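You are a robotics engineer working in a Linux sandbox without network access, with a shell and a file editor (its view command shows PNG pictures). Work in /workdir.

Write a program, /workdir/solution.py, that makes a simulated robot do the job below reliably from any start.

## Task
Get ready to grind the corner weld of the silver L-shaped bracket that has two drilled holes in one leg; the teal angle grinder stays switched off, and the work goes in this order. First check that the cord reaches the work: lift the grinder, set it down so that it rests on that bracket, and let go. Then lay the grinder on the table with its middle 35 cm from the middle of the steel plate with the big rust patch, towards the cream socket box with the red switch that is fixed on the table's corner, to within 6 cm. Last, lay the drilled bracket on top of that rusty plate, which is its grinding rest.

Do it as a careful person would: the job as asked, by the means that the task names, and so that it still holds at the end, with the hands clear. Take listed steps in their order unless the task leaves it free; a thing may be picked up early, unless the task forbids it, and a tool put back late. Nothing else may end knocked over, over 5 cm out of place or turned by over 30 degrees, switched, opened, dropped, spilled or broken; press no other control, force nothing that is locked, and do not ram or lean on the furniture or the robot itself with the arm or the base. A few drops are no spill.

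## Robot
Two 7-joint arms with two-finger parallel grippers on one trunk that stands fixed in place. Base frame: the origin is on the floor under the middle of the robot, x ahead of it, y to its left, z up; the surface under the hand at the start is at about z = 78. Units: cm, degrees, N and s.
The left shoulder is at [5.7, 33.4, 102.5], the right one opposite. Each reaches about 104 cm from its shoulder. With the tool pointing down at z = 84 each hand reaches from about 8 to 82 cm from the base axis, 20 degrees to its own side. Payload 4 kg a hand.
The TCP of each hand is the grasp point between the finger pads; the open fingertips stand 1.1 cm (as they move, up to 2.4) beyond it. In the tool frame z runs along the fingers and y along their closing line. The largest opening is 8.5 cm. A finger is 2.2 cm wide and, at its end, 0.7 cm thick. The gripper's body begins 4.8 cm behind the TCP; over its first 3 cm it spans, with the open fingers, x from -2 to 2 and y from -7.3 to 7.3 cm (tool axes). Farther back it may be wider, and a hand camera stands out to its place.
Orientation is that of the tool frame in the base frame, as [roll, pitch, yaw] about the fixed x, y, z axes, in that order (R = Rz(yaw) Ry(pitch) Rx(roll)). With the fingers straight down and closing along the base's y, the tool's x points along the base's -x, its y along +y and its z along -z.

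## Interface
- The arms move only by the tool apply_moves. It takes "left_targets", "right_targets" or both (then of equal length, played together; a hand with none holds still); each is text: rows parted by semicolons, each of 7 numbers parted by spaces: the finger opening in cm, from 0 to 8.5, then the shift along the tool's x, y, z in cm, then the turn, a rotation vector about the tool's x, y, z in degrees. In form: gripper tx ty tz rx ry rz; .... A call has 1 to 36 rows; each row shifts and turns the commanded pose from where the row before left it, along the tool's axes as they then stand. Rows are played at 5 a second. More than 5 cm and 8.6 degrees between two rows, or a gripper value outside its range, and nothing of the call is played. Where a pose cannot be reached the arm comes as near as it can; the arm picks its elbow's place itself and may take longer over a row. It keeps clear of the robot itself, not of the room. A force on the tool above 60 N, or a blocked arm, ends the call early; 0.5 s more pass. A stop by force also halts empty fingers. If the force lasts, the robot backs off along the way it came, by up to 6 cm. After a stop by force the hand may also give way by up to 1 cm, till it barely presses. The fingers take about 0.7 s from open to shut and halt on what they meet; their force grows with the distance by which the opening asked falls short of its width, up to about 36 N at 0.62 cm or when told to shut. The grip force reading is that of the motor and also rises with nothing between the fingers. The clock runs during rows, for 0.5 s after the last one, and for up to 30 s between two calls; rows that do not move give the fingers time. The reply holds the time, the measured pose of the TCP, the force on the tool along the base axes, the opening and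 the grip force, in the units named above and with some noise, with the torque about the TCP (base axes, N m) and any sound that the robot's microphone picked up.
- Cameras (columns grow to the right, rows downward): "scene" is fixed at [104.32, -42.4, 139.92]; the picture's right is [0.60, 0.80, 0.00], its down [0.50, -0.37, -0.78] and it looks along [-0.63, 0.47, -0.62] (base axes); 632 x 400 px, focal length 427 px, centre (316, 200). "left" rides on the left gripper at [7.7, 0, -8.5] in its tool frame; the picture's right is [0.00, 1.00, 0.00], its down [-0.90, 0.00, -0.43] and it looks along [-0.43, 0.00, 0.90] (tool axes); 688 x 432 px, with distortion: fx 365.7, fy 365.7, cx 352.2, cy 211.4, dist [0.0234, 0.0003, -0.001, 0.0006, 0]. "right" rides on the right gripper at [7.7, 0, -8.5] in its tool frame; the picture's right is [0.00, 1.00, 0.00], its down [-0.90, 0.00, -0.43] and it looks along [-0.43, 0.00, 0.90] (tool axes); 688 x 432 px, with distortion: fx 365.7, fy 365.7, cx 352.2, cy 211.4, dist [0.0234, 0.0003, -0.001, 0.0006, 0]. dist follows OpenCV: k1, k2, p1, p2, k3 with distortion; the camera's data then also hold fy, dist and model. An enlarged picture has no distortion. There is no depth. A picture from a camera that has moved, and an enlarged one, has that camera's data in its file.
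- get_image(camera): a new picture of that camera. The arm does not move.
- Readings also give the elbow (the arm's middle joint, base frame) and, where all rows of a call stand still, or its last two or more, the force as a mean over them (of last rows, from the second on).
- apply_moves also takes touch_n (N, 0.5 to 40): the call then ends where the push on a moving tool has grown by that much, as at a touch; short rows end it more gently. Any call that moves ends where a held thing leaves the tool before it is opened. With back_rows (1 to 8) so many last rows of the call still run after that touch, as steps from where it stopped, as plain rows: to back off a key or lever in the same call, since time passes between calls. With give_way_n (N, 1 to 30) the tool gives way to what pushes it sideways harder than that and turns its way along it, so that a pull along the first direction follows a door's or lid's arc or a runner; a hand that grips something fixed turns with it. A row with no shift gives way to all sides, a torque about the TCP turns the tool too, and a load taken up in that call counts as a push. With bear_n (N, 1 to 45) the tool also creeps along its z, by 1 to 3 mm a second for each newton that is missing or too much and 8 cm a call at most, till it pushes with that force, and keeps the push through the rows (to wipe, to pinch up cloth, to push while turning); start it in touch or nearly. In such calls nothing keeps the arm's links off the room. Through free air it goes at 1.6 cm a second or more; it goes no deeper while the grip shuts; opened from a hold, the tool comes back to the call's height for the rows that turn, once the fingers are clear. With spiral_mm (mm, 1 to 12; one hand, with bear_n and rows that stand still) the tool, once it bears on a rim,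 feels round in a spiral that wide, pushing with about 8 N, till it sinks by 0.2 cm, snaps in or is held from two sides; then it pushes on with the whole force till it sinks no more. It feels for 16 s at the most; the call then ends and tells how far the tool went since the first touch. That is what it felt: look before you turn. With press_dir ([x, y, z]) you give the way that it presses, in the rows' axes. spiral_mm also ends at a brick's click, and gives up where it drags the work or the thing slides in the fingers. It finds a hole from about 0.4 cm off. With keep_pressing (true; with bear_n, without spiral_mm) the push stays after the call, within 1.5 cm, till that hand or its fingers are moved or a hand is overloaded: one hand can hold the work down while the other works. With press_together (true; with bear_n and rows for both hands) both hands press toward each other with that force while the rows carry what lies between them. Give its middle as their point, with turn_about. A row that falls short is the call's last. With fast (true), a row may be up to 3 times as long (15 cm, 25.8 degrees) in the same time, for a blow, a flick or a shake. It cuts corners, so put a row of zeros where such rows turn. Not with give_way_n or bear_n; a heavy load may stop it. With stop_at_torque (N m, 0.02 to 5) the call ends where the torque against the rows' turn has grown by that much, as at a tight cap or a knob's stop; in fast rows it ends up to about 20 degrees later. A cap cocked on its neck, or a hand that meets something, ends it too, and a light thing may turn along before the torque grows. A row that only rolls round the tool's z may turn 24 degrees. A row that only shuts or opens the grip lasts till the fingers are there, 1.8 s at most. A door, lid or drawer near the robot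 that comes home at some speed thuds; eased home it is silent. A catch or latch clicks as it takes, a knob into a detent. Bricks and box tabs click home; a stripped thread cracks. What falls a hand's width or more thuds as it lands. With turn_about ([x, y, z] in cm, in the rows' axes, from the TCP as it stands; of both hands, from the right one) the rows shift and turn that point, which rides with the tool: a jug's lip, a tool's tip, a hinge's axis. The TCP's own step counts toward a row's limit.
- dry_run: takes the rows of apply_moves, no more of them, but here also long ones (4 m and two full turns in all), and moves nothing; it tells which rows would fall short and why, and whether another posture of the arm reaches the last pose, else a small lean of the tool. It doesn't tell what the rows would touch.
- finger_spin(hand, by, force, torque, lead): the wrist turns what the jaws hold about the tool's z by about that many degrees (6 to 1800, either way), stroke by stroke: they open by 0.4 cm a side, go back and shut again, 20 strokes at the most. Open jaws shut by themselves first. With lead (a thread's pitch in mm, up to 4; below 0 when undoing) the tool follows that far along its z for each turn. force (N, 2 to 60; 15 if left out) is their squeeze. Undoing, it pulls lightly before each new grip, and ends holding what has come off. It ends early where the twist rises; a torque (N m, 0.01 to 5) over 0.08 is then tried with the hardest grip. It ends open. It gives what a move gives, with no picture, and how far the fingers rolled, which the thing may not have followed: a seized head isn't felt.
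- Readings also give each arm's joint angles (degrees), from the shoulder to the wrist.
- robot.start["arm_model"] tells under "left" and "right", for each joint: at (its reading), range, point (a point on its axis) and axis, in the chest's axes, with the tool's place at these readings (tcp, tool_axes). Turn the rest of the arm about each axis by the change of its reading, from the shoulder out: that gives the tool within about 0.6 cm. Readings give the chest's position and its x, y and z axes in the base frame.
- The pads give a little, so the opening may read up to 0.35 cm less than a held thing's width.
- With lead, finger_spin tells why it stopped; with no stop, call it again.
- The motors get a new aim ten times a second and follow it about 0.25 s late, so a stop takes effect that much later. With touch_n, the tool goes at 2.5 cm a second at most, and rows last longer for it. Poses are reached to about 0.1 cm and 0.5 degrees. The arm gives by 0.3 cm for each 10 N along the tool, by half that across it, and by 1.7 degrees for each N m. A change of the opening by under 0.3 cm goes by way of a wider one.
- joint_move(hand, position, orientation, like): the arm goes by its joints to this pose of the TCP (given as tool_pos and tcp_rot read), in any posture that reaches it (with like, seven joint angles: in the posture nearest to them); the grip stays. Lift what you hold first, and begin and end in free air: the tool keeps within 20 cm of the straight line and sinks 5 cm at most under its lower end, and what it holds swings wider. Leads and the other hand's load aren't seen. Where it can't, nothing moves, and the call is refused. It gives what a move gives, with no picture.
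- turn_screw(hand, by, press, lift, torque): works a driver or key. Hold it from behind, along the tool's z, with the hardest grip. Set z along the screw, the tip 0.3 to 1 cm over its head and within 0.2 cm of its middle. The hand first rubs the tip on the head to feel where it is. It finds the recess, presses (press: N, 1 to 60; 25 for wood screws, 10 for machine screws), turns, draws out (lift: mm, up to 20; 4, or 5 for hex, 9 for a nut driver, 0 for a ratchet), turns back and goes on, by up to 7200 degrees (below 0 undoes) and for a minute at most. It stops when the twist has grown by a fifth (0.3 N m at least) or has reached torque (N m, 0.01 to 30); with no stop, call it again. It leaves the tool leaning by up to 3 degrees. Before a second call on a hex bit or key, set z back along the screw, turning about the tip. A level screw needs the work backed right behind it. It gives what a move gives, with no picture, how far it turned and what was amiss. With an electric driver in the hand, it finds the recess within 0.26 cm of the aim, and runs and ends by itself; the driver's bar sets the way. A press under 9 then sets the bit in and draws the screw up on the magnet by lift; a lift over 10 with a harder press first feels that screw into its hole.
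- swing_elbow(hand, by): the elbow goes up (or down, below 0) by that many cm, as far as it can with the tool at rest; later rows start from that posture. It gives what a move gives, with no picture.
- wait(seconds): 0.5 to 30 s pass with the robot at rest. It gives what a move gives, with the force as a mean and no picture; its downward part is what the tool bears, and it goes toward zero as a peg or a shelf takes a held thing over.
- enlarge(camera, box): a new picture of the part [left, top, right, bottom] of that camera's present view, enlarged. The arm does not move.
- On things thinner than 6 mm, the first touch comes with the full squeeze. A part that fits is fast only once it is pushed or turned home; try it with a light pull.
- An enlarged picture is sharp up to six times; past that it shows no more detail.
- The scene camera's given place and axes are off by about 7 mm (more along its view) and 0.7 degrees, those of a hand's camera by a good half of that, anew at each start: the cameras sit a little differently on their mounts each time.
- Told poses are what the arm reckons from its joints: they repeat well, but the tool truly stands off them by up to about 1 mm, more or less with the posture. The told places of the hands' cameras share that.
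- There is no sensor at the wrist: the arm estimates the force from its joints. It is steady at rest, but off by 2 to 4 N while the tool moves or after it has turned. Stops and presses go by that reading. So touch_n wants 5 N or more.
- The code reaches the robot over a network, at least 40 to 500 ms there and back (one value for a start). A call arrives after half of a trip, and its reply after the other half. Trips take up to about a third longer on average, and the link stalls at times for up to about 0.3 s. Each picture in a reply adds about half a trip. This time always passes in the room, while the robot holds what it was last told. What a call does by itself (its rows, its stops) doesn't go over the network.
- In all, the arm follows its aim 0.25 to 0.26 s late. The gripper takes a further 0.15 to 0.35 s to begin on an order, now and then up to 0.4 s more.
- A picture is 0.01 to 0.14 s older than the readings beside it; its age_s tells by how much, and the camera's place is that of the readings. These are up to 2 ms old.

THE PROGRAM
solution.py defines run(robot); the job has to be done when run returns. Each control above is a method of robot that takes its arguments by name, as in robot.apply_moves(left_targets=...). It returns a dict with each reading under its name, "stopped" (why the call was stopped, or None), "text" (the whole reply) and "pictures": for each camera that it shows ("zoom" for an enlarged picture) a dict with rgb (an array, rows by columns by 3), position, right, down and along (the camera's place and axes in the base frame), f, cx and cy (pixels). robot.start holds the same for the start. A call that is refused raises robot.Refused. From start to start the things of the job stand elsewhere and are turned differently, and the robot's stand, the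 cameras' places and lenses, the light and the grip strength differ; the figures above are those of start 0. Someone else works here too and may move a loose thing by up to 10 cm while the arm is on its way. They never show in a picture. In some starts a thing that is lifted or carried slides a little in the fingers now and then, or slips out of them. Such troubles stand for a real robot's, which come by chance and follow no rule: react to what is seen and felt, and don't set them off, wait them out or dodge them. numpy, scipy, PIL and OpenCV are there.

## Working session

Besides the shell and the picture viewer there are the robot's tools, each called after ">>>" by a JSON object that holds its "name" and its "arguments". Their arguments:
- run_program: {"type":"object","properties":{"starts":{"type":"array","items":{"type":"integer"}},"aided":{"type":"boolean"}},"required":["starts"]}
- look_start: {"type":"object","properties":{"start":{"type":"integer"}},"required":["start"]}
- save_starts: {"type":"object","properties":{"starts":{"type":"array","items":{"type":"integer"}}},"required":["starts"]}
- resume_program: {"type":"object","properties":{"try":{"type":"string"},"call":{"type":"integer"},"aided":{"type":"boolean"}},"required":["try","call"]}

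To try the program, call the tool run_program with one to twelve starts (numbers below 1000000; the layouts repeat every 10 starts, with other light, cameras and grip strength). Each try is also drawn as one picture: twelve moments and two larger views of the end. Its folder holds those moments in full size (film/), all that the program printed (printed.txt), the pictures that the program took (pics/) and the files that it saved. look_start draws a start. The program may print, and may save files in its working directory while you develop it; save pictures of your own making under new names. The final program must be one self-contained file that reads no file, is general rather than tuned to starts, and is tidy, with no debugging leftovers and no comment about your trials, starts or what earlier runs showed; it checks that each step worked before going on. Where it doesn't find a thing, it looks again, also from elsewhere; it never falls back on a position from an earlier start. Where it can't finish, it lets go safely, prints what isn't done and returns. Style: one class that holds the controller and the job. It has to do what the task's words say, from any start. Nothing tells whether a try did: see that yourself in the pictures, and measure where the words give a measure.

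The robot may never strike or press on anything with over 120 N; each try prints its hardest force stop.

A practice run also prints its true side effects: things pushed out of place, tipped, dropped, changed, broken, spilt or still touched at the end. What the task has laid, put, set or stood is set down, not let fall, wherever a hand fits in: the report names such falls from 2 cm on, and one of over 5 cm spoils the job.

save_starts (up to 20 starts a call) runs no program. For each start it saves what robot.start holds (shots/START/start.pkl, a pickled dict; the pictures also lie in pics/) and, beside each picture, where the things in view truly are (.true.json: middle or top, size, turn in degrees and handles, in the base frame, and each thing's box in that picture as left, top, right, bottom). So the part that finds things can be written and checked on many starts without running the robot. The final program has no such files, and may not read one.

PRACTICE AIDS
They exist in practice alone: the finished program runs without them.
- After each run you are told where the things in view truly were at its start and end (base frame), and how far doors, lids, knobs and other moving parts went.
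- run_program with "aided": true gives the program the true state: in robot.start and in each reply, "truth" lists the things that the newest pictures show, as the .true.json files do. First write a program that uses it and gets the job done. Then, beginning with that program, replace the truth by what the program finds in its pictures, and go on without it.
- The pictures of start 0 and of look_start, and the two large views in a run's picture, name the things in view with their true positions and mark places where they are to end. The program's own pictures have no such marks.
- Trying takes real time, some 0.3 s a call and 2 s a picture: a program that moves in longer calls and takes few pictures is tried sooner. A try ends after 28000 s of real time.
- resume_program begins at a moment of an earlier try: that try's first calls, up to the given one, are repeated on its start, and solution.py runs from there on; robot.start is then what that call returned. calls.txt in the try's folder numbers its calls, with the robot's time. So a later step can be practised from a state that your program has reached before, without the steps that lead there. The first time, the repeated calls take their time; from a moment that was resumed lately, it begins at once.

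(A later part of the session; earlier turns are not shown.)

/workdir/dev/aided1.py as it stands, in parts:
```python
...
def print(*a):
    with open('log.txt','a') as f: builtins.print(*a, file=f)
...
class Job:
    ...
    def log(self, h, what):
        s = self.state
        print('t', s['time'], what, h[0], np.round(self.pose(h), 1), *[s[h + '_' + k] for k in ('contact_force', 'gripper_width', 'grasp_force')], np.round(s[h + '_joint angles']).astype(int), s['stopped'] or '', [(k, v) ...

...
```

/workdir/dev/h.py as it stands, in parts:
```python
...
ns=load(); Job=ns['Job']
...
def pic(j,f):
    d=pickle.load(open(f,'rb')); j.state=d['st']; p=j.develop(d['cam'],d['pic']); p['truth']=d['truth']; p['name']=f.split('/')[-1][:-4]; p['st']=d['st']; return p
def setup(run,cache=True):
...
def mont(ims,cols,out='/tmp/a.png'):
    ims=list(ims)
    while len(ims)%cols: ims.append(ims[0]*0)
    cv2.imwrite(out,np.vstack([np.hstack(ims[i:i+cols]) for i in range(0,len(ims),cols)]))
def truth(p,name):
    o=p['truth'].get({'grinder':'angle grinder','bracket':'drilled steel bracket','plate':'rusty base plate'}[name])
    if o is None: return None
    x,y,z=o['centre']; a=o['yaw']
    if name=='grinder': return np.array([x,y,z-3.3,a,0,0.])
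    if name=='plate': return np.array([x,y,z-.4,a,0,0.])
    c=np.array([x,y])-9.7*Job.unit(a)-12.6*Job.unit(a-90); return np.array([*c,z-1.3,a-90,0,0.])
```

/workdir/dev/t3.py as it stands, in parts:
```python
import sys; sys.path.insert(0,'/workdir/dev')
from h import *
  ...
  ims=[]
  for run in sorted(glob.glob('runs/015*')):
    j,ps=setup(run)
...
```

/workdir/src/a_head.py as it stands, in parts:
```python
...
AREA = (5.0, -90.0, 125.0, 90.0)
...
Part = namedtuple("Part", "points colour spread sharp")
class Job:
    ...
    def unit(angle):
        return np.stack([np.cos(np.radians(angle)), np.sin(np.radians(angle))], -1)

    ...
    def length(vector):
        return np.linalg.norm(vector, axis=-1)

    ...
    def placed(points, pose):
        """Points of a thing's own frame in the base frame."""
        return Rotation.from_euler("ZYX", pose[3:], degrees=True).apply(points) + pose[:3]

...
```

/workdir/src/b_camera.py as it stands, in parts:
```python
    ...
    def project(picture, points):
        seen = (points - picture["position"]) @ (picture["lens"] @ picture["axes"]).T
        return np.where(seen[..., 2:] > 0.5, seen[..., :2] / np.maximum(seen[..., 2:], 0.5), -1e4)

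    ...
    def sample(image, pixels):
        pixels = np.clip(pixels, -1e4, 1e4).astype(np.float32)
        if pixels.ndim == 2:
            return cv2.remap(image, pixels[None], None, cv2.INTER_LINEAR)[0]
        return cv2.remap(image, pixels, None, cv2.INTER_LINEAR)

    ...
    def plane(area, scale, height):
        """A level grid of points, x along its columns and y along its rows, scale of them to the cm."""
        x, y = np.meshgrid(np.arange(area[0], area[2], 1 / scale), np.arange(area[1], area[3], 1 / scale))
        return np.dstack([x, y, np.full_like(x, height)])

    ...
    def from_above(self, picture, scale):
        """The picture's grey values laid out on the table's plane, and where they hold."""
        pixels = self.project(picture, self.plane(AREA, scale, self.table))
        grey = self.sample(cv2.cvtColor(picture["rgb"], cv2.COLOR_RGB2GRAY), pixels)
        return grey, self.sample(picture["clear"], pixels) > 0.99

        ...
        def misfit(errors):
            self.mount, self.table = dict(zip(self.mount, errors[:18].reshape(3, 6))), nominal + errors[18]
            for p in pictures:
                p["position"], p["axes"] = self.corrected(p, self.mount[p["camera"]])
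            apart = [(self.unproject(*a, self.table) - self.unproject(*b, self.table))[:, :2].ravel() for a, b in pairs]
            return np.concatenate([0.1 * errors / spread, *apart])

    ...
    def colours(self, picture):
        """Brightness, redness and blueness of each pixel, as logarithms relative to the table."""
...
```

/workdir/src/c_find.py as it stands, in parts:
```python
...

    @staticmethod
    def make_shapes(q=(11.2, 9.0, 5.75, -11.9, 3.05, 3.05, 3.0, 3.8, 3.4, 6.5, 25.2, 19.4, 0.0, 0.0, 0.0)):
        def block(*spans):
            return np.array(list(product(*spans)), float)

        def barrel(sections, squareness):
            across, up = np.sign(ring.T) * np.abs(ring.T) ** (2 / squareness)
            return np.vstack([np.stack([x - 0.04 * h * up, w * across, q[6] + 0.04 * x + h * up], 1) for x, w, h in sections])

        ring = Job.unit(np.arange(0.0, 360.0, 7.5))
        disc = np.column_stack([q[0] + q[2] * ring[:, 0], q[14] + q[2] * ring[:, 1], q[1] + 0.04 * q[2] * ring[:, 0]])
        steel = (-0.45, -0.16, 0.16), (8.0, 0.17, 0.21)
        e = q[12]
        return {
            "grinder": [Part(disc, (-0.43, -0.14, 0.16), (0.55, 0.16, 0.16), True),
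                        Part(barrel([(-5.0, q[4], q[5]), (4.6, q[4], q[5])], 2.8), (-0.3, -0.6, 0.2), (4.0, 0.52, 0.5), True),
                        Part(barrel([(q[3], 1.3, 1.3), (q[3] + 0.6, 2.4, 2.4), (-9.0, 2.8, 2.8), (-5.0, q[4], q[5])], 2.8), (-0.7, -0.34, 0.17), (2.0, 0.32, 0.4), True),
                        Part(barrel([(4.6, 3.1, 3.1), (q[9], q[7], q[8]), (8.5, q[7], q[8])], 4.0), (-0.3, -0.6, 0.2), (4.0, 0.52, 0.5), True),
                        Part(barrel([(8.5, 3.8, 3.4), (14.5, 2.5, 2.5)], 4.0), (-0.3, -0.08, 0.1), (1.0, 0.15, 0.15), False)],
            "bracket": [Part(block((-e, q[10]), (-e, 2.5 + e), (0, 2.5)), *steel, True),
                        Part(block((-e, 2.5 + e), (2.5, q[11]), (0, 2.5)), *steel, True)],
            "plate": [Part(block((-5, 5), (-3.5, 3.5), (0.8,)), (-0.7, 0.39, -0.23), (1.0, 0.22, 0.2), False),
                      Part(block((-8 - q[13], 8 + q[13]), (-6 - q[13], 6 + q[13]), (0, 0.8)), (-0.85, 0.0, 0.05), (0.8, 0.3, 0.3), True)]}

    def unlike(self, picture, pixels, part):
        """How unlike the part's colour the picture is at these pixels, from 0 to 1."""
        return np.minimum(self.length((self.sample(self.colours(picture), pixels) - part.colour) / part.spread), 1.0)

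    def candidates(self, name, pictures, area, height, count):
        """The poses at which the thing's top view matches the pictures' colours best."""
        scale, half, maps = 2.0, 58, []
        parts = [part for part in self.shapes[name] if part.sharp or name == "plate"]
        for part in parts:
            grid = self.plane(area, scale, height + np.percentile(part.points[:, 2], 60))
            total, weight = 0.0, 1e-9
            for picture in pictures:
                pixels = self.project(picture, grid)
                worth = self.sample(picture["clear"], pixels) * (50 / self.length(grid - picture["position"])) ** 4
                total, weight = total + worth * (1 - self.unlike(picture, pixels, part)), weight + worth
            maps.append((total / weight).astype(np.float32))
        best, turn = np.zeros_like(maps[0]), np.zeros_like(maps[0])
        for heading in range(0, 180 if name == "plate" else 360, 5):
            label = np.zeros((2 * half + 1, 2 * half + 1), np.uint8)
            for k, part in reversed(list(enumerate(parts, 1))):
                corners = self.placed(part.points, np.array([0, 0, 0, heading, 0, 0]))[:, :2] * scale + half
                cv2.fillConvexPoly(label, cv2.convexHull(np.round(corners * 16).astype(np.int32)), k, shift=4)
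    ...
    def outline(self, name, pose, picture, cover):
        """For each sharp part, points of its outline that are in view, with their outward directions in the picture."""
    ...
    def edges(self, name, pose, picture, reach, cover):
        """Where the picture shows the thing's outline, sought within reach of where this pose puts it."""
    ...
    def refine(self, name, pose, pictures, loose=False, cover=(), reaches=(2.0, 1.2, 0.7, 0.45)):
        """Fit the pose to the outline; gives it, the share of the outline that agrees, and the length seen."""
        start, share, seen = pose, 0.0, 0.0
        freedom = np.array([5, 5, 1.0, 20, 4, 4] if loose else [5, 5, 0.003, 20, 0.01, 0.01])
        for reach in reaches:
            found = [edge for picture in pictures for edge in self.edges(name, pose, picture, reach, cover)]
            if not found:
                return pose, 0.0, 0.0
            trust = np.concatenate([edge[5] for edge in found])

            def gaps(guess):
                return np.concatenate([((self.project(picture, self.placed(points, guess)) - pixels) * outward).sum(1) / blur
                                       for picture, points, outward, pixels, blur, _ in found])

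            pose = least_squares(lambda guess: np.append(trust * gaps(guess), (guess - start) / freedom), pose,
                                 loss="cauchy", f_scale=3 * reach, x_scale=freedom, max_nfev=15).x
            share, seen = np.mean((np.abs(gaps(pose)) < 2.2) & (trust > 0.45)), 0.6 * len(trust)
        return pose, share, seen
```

View /tmp/a.png

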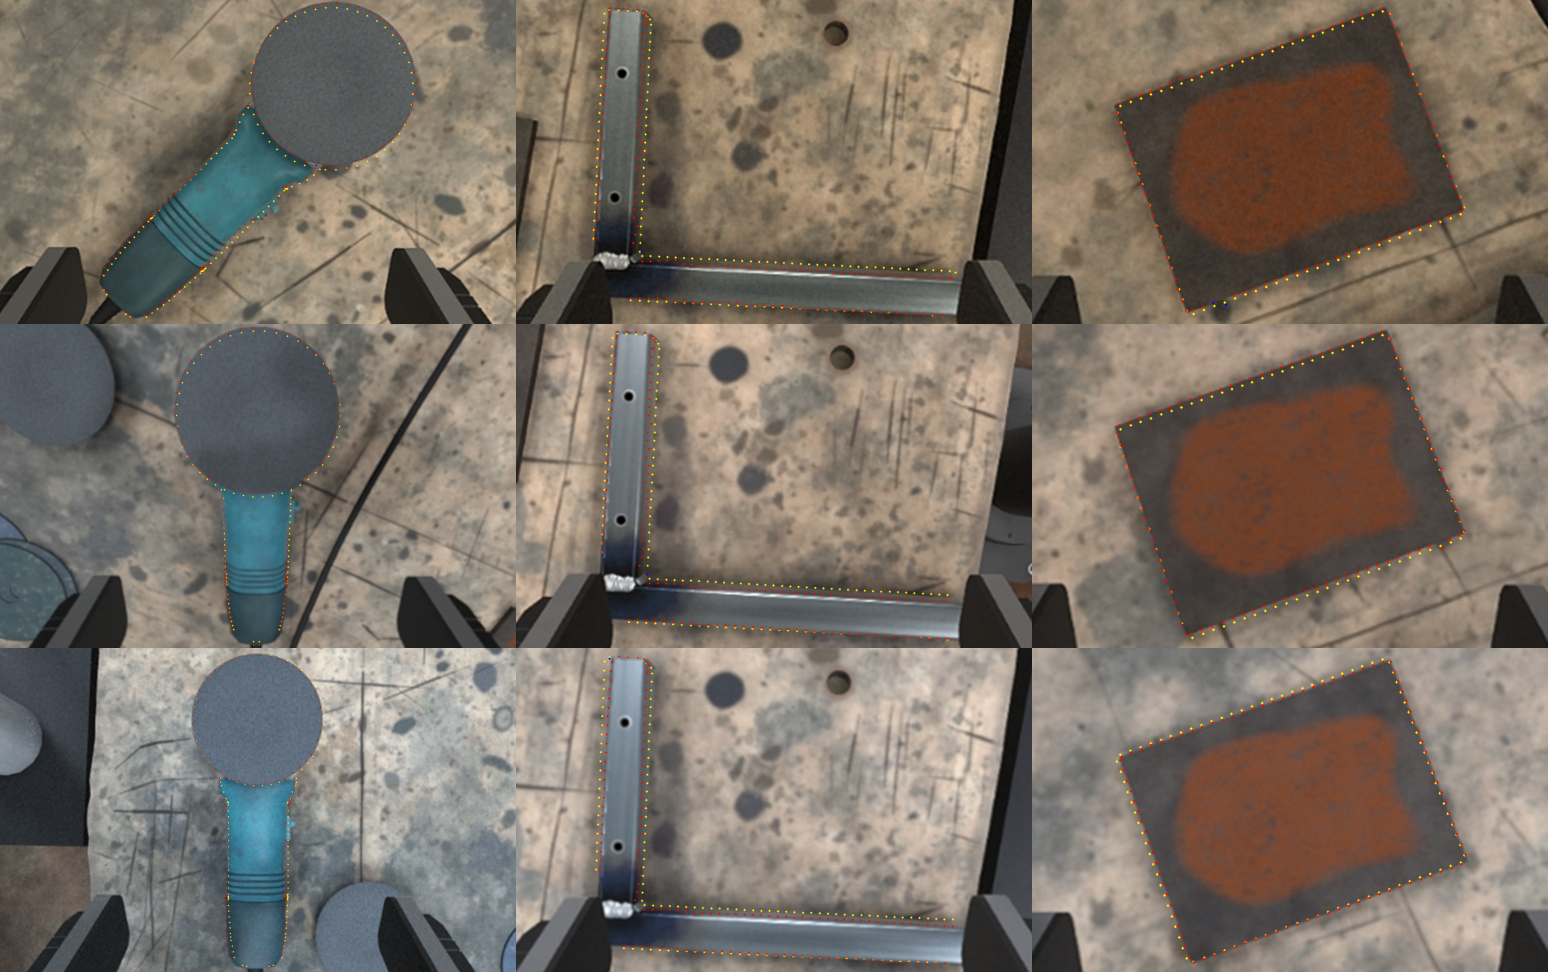

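```bash
cd /workdir && python3 - <<'E'
s=open('src/c_find.py').read()
s=s.replace("25.2, 19.4, 0.0, 0.0, 0.0)):","25.2, 19.4, 0.0, 0.0, 0.0, 0.3, 2.8, 2.4, 2.8, 0.04, 2.5)):")
s=s.replace("0.04 * q[2] * ring","q[19] * q[2] * ring").replace("(-9.0, 2.8, 2.8)","(-9.0, q[16], q[16])").replace("0.6, 2.4, 2.4)","0.6, q[17], q[17])").replace("], 2.8)","], q[18])")
s=s.replace('''        e = q[12]
''','''        e, r = q[12], q[15]
        tube = [(-e, r), (-e, q[20] - r), (r, q[20]), (2.5 - r, q[20]), (2.5 + e, q[20] - r), (2.5 + e, r), (2.5 - r, 0), (r, 0)]
''')
s=s.replace("block((-e, q[10]), (-e, 2.5 + e), (0, 2.5))","np.array([(x, y, z) for x in (-e, q[10]) for y, z in tube])").replace("block((-e, 2.5 + e), (2.5, q[11]), (0, 2.5))","np.array([(x, y, z) for y in (2.3, q[11]) for x, z in tube])")
s=s.replace('''            pose = least_squares(lambda guess: np.append(trust * gaps(guess), (guess - start) / freedom), pose,
                                 loss="cauchy", f_scale=3 * reach, x_scale=freedom, max_nfev=15).x
''','''            def misfit(guess):
                gap = gaps(guess)
                return np.append(trust * gap / np.hypot(1, gap / (6 * reach)), (guess - start) / freedom)

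            pose = least_squares(misfit, pose, x_scale=freedom, max_nfev=15).x
''')
open('src/c_find.py','w').write(s)
E
cat > /tmp/t4.py <<'E'
import sys; sys.path.insert(0,'/workdir/dev')
from h import *
from scipy.optimize import least_squares
q=np.array(Job.make_shapes.__defaults__[0]); q0=q.copy()
data=[]
for run in sorted(glob.glob('runs/015*')):
    j,ps=setup(run); ps=[pic(j,f) for f in sorted(glob.glob(run+'/s*.pkl')) if '_s_' not in f]
    data.append((j,ps))
for name,idx in (('grinder',[0,1,2,3,4,5,6,7,8,9,14,16,17,18,19]),('bracket',[10,11,12,15,20]),('plate',[13])):
  for it in range(2):
    obs=[]; poses=[]
    for r,(j,ps) in enumerate(data):
        j.shapes=Job.make_shapes(q); T=truth(ps[-1],name); P=j.refine(name,T,ps,reaches=(.7,.45))[0]; poses.append((T,P))
        for p in ps:
            if np.linalg.norm(p['position']-P[:3])>62: continue
            ks=[[i for i,x in enumerate(j.shapes[name]) if x is o[0]][0] for o in j.outline(name,P,p,())]
            for k,(_,pts,out,px,blur,tr) in zip(ks,j.edges(name,P,p,.45,())):
                m=tr>.8
                if m.any(): obs.append((r,p,k,px[m],blur[m]))
            p.pop('colours',None)
    def res(x):
        qq=q.copy(); qq[idx]=x[:len(idx)]; sh=Job.make_shapes(qq)[name]; d=x[len(idx):].reshape(-1,3); out=[(d/[.05,.05,1]).ravel(),(qq-q0)/.3]
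        for r,p,k,px,blur in obs:
            P=poses[r][0]+[d[r,0],d[r,1],0,d[r,2],0,0]; P[2]=data[r][0].table
            fl=Job.project(p,Job.placed(sh[k].points,P)); H=fl[cv2.convexHull(fl.astype(np.float32),returnPoints=False)[:,0]]
            e=np.roll(H,-1,0)-H; n=np.stack([e[:,1],-e[:,0]],1)/np.linalg.norm(e,axis=1)[:,None]
            g=(px@n.T-(H*n).sum(1)).max(1)/blur; out.append(g/np.hypot(1,g/2))
        return np.concatenate(out)
    x0=np.concatenate([q[idx],*[(P-T)[[0,1,3]] for T,P in poses]]); r0=res(x0)
    x=least_squares(res,x0,max_nfev=8).x; q[idx]=x[:len(idx)]; d=x[len(idx):].reshape(-1,3)
    print(name,len(r0),r0.std().round(3),res(x).std().round(3),dict(zip(idx,q[idx].round(2).tolist())),d.mean(0),d.std(0))
E
python3 /tmp/t4.py
```

```text
grinder 4464 0.896 0.733 {0: 11.35, 1: 8.96, 2: 5.72, 3: -11.8, 4: 2.93, 5: 2.7, 6: 3.29, 7: 3.71, 8: 3.57, 9: 5.68, 14: 0.02, 16: 2.79, 17: 2.45, 18: 3.44, 19: 0.05} [ 0.03 -0.04 -0.25] [0.11 0.09 0.2 ]
grinder 4515 0.738 0.726 {0: 11.41, 1: 8.95, 2: 5.72, 3: -11.77, 4: 2.91, 5: 2.66, 6: 3.33, 7: 3.72, 8: 3.53, 9: 5.7, 14: 0.01, 16: 2.78, 17: 2.4, 18: 3.54, 19: 0.05} [ 0.04 -0.05 -0.23] [0.12 0.09 0.22]
bracket 4504 0.916 0.693 {10: 24.88, 11: 19.13, 12: -0.06, 15: 1.56, 20: 4.04} [-0.08 -0.07 -0.5 ] [0.07 0.03 0.09]
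bracket 4767 0.789 0.792 {10: 24.85, 11: 19.07, 12: -0.09, 15: 1.6, 20: 4.14} [-0.08 -0.06 -0.47] [0.07 0.04 0.1 ]
plate 4481 0.558 0.542 {13: -0.01} [ 0.05  0.01 -0.1 ] [0.1  0.06 0.1 ]
plate 4475 0.56 0.541 {13: -0.01} [ 0.05  0.01 -0.1 ] [0.1  0.06 0.1 ]
```

```bash
cd /workdir && cat > /tmp/t5.py <<'E'
import sys; sys.path.insert(0,'/workdir/dev')
from h import *
ims=[]
for run in ['runs/015_start18','runs/015_start10']:
    j,ps=setup(run)
    for f in ['s05_l_survey','s13_r_bwatchZ','s09_l_survey']:
        p=pic(j,run+'/'+f+'.pkl'); T=truth(p,'bracket'); T[3]-=.5
        uv=j.project(p,j.placed(np.array([[0,0,1],[25,0,1],[0,19,1.]]),T)); c=(uv.min(0)+uv.max(0))/2; w=np.ptp(uv,axis=0).max()*.6
        X,Y=np.meshgrid(np.linspace(-w,w,260),np.linspace(-w,w,260)); px=np.dstack([X,Y])+c
        ims.append(j.sample(p['rgb'],px)[...,::-1]); ims.append(np.dstack([(255*j.unlike(p,px,j.shapes['bracket'][0])).astype(np.uint8)]*3))
mont(ims,6)
E
python3 /tmp/t5.py
```

```text
(no output)
```

View /tmp/a.png

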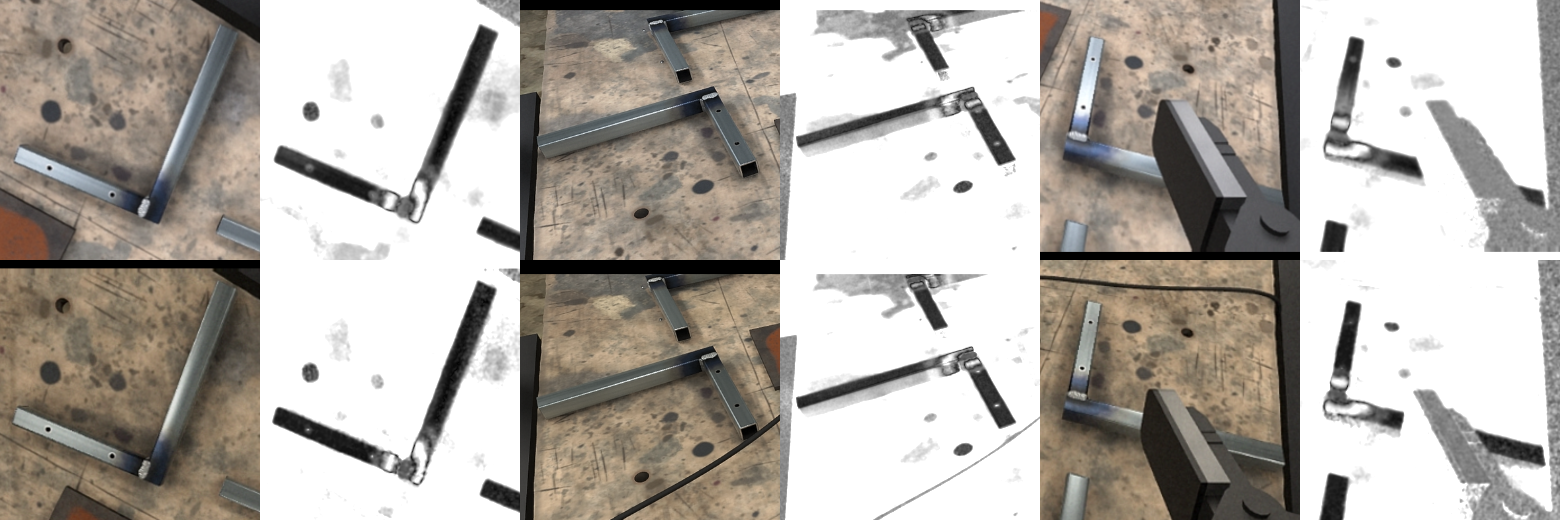

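```bash
cd /workdir && python3 - <<'E'
s=open('src/c_find.py').read()
a=s.index('    @staticmethod\n    def make_shapes'); b=s.index('    def unlike')
s=s[:a]+'''    @staticmethod
    def make_shapes():
        """The things in their own frames: x runs to the grinder's head, and along the bracket's long leg from its corner."""
        def block(*spans):
            return np.array(list(product(*spans)), float)

        def barrel(*sections):
            across, up = np.sign(ring.T) * np.abs(ring.T) ** 0.55
            return np.vstack([np.stack([x - 0.04 * h * up, w * across, 3.33 + 0.04 * x + h * up], 1) for x, w, h in sections])

        ring = Job.unit(np.arange(0.0, 360.0, 7.5))
        teal, steel = ((-0.3, -0.6, 0.2), (4.0, 0.52, 0.5)), ((-0.45, -0.16, 0.15), (8.0, 0.14, 0.18))
        return {
            "grinder": [Part(5.72 * ring @ [[1, 0, 0.05], [0, 1, 0]] + [11.4, 0, 8.95], (-0.43, -0.14, 0.16), (0.55, 0.16, 0.16), True),
                        Part(barrel((-5.0, 2.92, 2.7), (4.4, 2.92, 2.7)), *teal, True),
                        Part(barrel((-11.8, 1.3, 1.3), (-11.2, 2.4, 2.4), (-9.0, 2.78, 2.75), (-5.0, 2.92, 2.7)),
                             (-0.7, -0.34, 0.17), (2.0, 0.32, 0.4), True),
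                        Part(barrel((4.4, 3.1, 3.1), (5.7, 3.73, 3.55), (8.5, 3.73, 3.55)), *teal, True),
                        Part(barrel((8.5, 3.8, 3.5), (14.5, 2.5, 2.5)), None, None, False)],
            "bracket": [Part(block((0.05, 24.9), (0.07, 2.43), (2.45,)), *steel, True),
                        Part(block((0.07, 2.43), (2.43, 19.1), (2.45,)), *steel, True)],
            "plate": [Part(block((-5, 5), (-3.5, 3.5), (0.8,)), (-0.7, 0.39, -0.23), (1.0, 0.22, 0.2), False),
                      Part(block((-8, 8), (-6, 6), (0, 0.8)), (-0.85, 0.0, 0.05), (0.8, 0.3, 0.3), True)]}

'''+s[b:]
s=s.replace('if part.sharp or name == "plate"]','if part.colour]')
s+='''    def bare_table(self, pictures):
        """Per square cm of AREA, whether two pictures from well apart show the same marks there at the table's height."""
        def local(image):
            return cv2.GaussianBlur(image, (0, 0), 4.5)

        views, best = [], 0.0
        for picture in pictures:
            grey, valid = self.from_above(picture, 4.0)
            grey = np.log(grey.astype(np.float32) + 8)
            marks = np.tanh((cv2.GaussianBlur(grey, (0, 0), 0.9) - cv2.GaussianBlur(grey, (0, 0), 2.5)) / 0.02)
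            rays = self.plane(AREA, 4.0, self.table) - picture["position"]
            views.append((marks, np.sqrt(local(marks ** 2)) + 0.03, valid, (rays[..., :2] / rays[..., 2:]).astype(np.float32)))
        for (a, size_a, valid_a, slant_a), (b, size_b, valid_b, slant_b) in combinations(views, 2):
            best = np.maximum(best, local(a * b) / (size_a * size_b) * (valid_a & valid_b & (self.length(slant_a - slant_b) > 0.4)))
        return best

'''
open('src/c_find.py','w').write(s)
E
cat > /tmp/t6.py <<'E'
import sys; sys.path.insert(0,'/workdir/dev')
from h import *
ims=[];im2=[]
for run in sorted(glob.glob('runs/015*')):
    j,ps=setup(run); p=ps[3]; tc=np.array(p['truth']['work table']['top'] if 'top' in p['truth']['work table'] else p['truth']['work table']['centre'])[:2]
    c=tc+[35.5,-68]; G=j.plane((c[0]-8,c[1]-13,c[0]+8,c[1]+13),12,83.)
    px=j.project(p,G); C=j.sample(j.colours(p),px)
    red=C[...,1]>.4; r,cc=np.nonzero(red); 
    print(run[9:],'red',np.median(C[red],0),G[red].mean(0)[:2]-c,'cream',np.median(C[230:250,70:120].reshape(-1,3),0),'table',np.median(C[100:250,0:15].reshape(-1,3),0),'floor',np.median(C[100:250,175:].reshape(-1,3),0))
    im=j.sample(p['rgb'],px)[...,::-1].copy()
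    for x in range(0,16,2):
        for y in range(1,26,2): cv2.circle(im,(x*12,y*12),1,(0,0,255) if x==8 or y==13 else (0,255,255),-1)
    ims.append(im)
    if len(im2)<4:
        t=time.time(); b=j.bare_table(ps); im2.append(cv2.resize(cv2.applyColorMap((np.clip(b,0,1)*255).astype(np.uint8),cv2.COLORMAP_JET),(384,576)))
print(time.time()-t)
cv2.imwrite('/tmp/a.png',np.vstack([np.hstack(ims),np.hstack(im2)]))
E
python3 /tmp/t6.py
```

```text
start10 red [-1.02  0.9  -0.04] [2.49 3.13] cream [ 0.2  -0.07  0.05] table [-0.4  -0.05  0.05] floor [ 0.03 -0.05  0.03]
start11 red [-0.94  0.87 -0.02] [2.42 3.28] cream [ 0.25 -0.07  0.04] table [-0.49 -0.06  0.06] floor [ 0.02 -0.06  0.02]
start12 red [-0.95  0.86 -0.01] [2.69 3.18] cream [ 0.22 -0.06  0.05] table [-0.49 -0.04  0.05] floor [ 0.12 -0.05  0.04]
start15 red [-1.1   0.93 -0.06] [2.13 3.61] cream [ 0.13 -0.07  0.04] table [-0.57 -0.04  0.03] floor [-0.35 -0.02 -0.05]
start18 red [-1.05  0.89 -0.03] [2.29 3.4 ] cream [ 0.15 -0.07  0.04] table [-0.45 -0.05  0.05] floor [-0.25 -0.04 -0.01]
start19 red [-0.94  0.86 -0.01] [2.63 3.08] cream [ 0.25 -0.06  0.04] table [-0.48 -0.04  0.05] floor [ 0.09 -0.06  0.03]
start3 red [-1.06  0.88 -0.03] [2.54 3.4 ] cream [ 0.13 -0.07  0.05] table [-0.53 -0.05  0.05] floor [-0.04 -0.06  0.03]
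start6 red [-0.95  0.87 -0.  ] [2.05 3.32] cream [ 0.22 -0.06  0.04] table [-0.38 -0.06  0.05] floor [-0.26 -0.04 -0.03]
1.327035903930664
```

View /tmp/a.png

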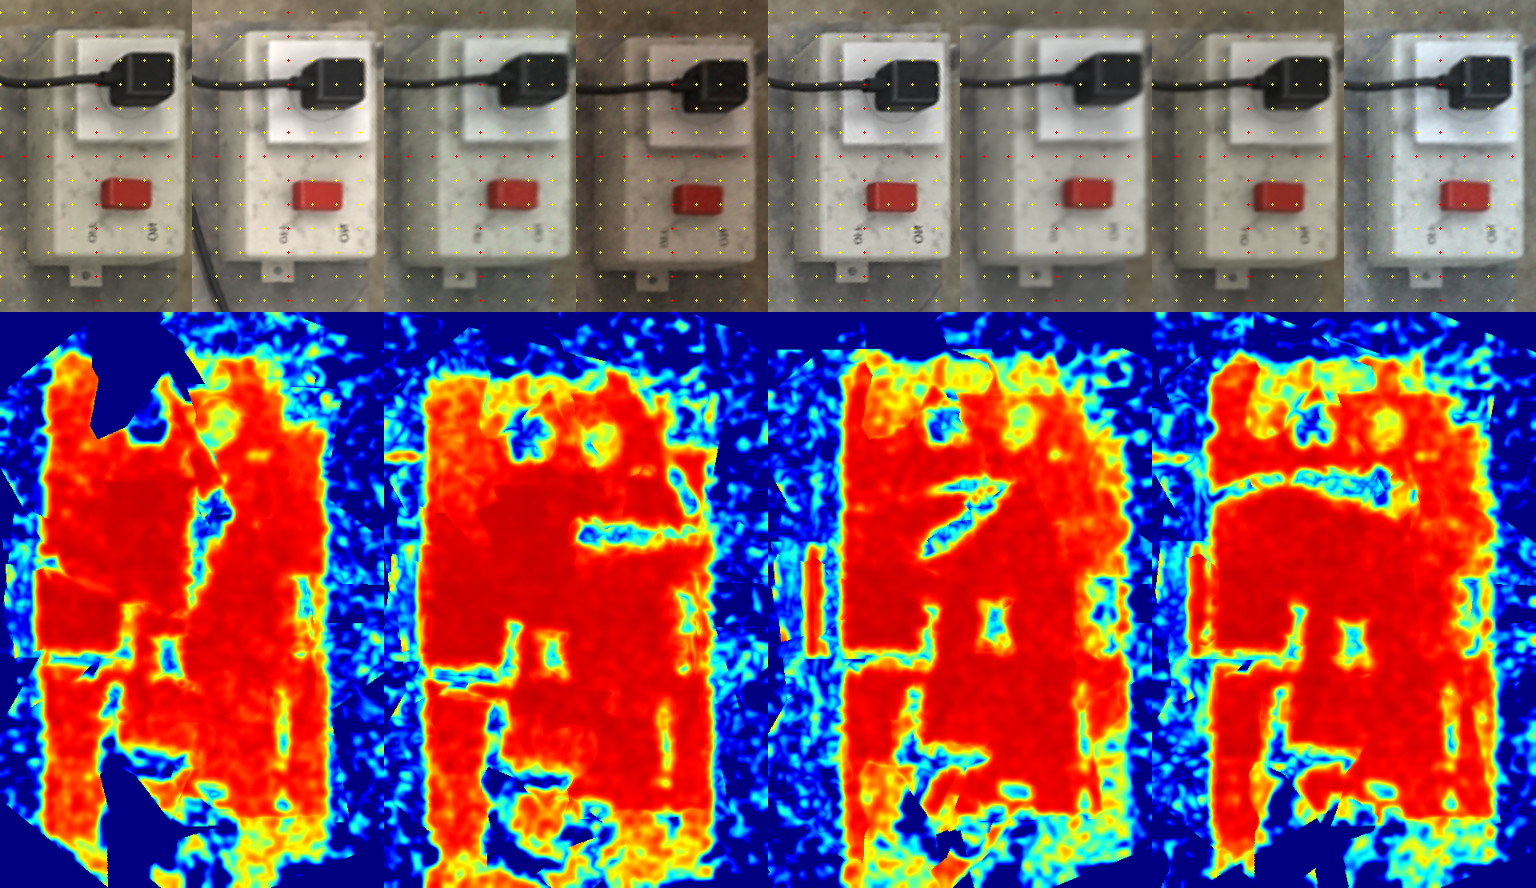

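```bash
cd /workdir && python3 - <<'E'
s=open('src/c_find.py').read()
s=s.replace('''(0.8, 0.3, 0.3), True)]}''','''(0.8, 0.3, 0.3), True)],
            "box": [Part(block((-2, 2), (3.1, 5.5), (6.6,)), (-1.0, 0.88, -0.03), (1.5, 0.5, 0.25), False),
                    Part(block((-2.5, 2.5), (-6.6, -2.2), (8.3,)), (-1.7, -0.04, 0.05), (1.0, 0.2, 0.2), False),
                    Part(block((-4.4, 4.4), (-8.8, 8.8), (6.3,)), (0.25, -0.07, 0.06), (0.7, 0.15, 0.18), True)]}''')
a=s.index('    def bare_table')
s=s[:a]+'''    def holes(self, pose, picture):
        """How dark the second darkest round spot on a bracket's short leg is; None if the picture can't tell."""
        along, across = np.meshgrid(np.arange(4.0, 18.6, 0.1), np.arange(0.85, 1.7, 0.1))
        spots = self.placed(np.column_stack([across.ravel(), along.ravel(), np.full(along.size, 2.5)]), pose)
        pixels = self.project(picture, spots).reshape(*along.shape, 2)
        ray = spots.mean(0) - picture["position"]
        if self.sample(picture["clear"], pixels).min() < 0.99 or -ray[2] * picture["lens"][0, 0] / (ray @ ray) < 4.5:
            return None
        light = np.exp(self.sample(self.colours(picture), pixels)[..., 0])
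        dip = (1 - light[:, 8:-8] / np.minimum(light[:, :-16], light[:, 16:])).max(0)
        return dip[np.abs(np.arange(len(dip)) - dip.argmax()) > 25].max()

    def map_table(self, pictures):
        """The table's extent and the clutter on it, by the cm. Bare table looks the same from two sides."""
        def local(image):
            return cv2.GaussianBlur(image, (0, 0), 4.5)

        views, agreement, darkest = [], 0.0, 9.0
        for picture in pictures:
            grey, valid = self.from_above(picture, 4.0)
            grey = np.log((grey + np.float32(8)) / self.white[picture["camera"]][1])
            marks = np.tanh((cv2.GaussianBlur(grey, (0, 0), 0.9) - cv2.GaussianBlur(grey, (0, 0), 2.5)) / 0.02)
            rays = (self.plane(AREA, 4.0, self.table) - picture["position"]).astype(np.float32)
            views.append((marks, np.sqrt(local(marks ** 2)) + 0.03, valid, rays[..., :2] / rays[..., 2:]))
            darkest = np.minimum(darkest, np.where(valid & (self.length(views[-1][3]) < 0.8), grey, 9.0))
        for (a, size_a, valid_a, slant_a), (b, size_b, valid_b, slant_b) in combinations(views, 2):
            apart = valid_a & valid_b & (self.length(slant_a - slant_b) > 0.4)
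            agreement = np.maximum(agreement, apart * local(a * b) / (size_a * size_b))
        bare = agreement[::4, ::4] > 0.72
        labels, _ = ndimage.label(ndimage.binary_opening(bare, iterations=3))
        largest = labels == 1 + np.bincount(labels.ravel(), minlength=2)[1:].argmax()
        extent = np.zeros(bare.shape, np.uint8)
        cv2.fillConvexPoly(extent, cv2.convexHull(cv2.findNonZero(largest.astype(np.uint8))), 1)
        cord = ndimage.binary_dilation(darkest < -1.25, iterations=10)[::4, ::4]
        clutter = ndimage.binary_opening(~bare & ~cord, np.ones((2, 2)))
        for name, margin in (("grinder", 5), ("bracket", 3), ("plate", 3)):
            clutter &= ~ndimage.binary_dilation(self.footprint(name), iterations=margin)
        self.extent, self.clutter = extent > 0, ndimage.binary_dilation(clutter)

    def solids(self, name, pose=None):
        return [self.placed(part.points, self.where[name] if pose is None else pose) for part in self.shapes[name]]

    def footprint(self, name):
        mask = np.zeros(self.plane(AREA, 1, 0.0).shape[:2], np.uint8)
        for solid in self.solids(name):
            cv2.fillConvexPoly(mask, cv2.convexHull(np.round(solid[:, :2] - AREA[:2]).astype(np.int32)), 1)
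        return mask > 0

'''
open('src/c_find.py','w').write(s)
s=open('src/a_head.py').read()
s=s.replace('''make_shapes()
''','''make_shapes()
        self.where = {}
''')
open('src/a_head.py','w').write(s)
E
cat > /tmp/t6.py <<'E'
import sys; sys.path.insert(0,'/workdir/dev')
from h import *
im2=[]
for run in sorted(glob.glob('runs/015*')):
    j,ps=setup(run); p=ps[-1]; tc=np.array(p['truth']['work table'].get('top') or p['truth']['work table']['centre'])[:2]
    j.tops=[]; c=j.candidates('box',ps,ns['AREA'],j.table,3); print(run[9:],'box',c[0][:2]-tc,c[0][3],np.array(j.tops),[round(np.hypot(*(q-c[0])[:2])) for q in c],end=' ')
    for q in j.candidates('bracket',ps,ns['AREA'],j.table,3):
        q,sh,_=j.refine('bracket',q,ps); print('| %.2f'%sh,np.array([v for v in (j.holes(q,p) for p in ps) if v is not None]),end=' ')
    T=truth(p,'bracket'); r=j.refine('bracket',T,[pic(j,f) for f in glob.glob(run+'/*_b[lw]*[kZ].pkl')],True); print(r[0]-T,'%.2f'%r[1])
    for n in ('grinder','bracket','plate'): j.where[n]=truth(p,n)
    j.map_table(ps); im=np.dstack([j.extent*100,j.clutter*200,sum(j.footprint(n) for n in j.where)*250]).astype(np.uint8); im2.append(cv2.resize(im,(192,288),interpolation=0))
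mont(im2,8)
E
python3 /tmp/t6.py
```

```text
start10 box [ 37.  -68.5] 0.0 [0.4  0.25 0.23] [0, 8, 4] | 0.96 [0.79 0.77 0.58] | 0.72 [0.03] | 0.73 [0.03] [-0.06 -0.08 -0.09 -0.44  0.47 -0.78] 0.96
start11 box [ 37.  -68.5] 0.0 [0.36 0.24 0.21] [0, 8, 4] | 0.97 [0.42 0.47 0.28] | 0.70 [0.02] | 0.70 [0.] [-0.11 -0.15  0.   -0.4   0.52 -0.58] 0.98
start12 box [ 37.  -68.5] 0.0 [0.37 0.23 0.22] [0, 9, 8] | 0.94 [0.62 0.28] | 0.71 [0.01] | 0.73 [-0.01] [-0.01  0.   -0.13 -0.24  0.49 -1.  ] 0.96
start15 box [ 36.5 -68. ] 0.0 [0.4  0.24 0.22] [0, 9, 8] | 0.96 [0.44 0.51 0.27] | 0.73 [0.01] | 0.73 [-0.] [-0.26 -0.13  0.1  -0.45  0.24 -0.45] 0.98
start18 box [ 37.  -68.5] 0.0 [0.37 0.23 0.22] [0, 9, 8] | 0.97 [0.67 0.72 0.47] | 0.72 [0.01] | 0.70 [] [-0.13 -0.15  0.13 -0.47  0.36 -0.45] 0.98
start19 box [ 37.  -68.5] 0.0 [0.35 0.23 0.21] [0, 8, 4] | 0.95 [0.74 0.72 0.37] | 0.71 [0.01 0.01] | 0.69 [-0.02] [ 0.04 -0.11  0.04 -0.44  0.62 -0.66] 0.96
start3 box [ 37. -68.] 0.0 [0.4  0.25 0.22] [0, 9, 8] | 0.94 [0.61 0.58 0.33] | 0.73 [0.02] | 0.72 [-0.] [-0.06  0.1  -0.24 -0.16  0.49 -0.85] 0.95
start6 box [ 36.5 -68.5] 0.0 [0.35 0.23 0.22] [0, 8, 4] | 0.91 [0.66 0.63 0.32] | 0.69 [0.] | 0.70 [0.] [-0.2  -0.24  0.02 -0.6   0.25  0.22] 0.96
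```

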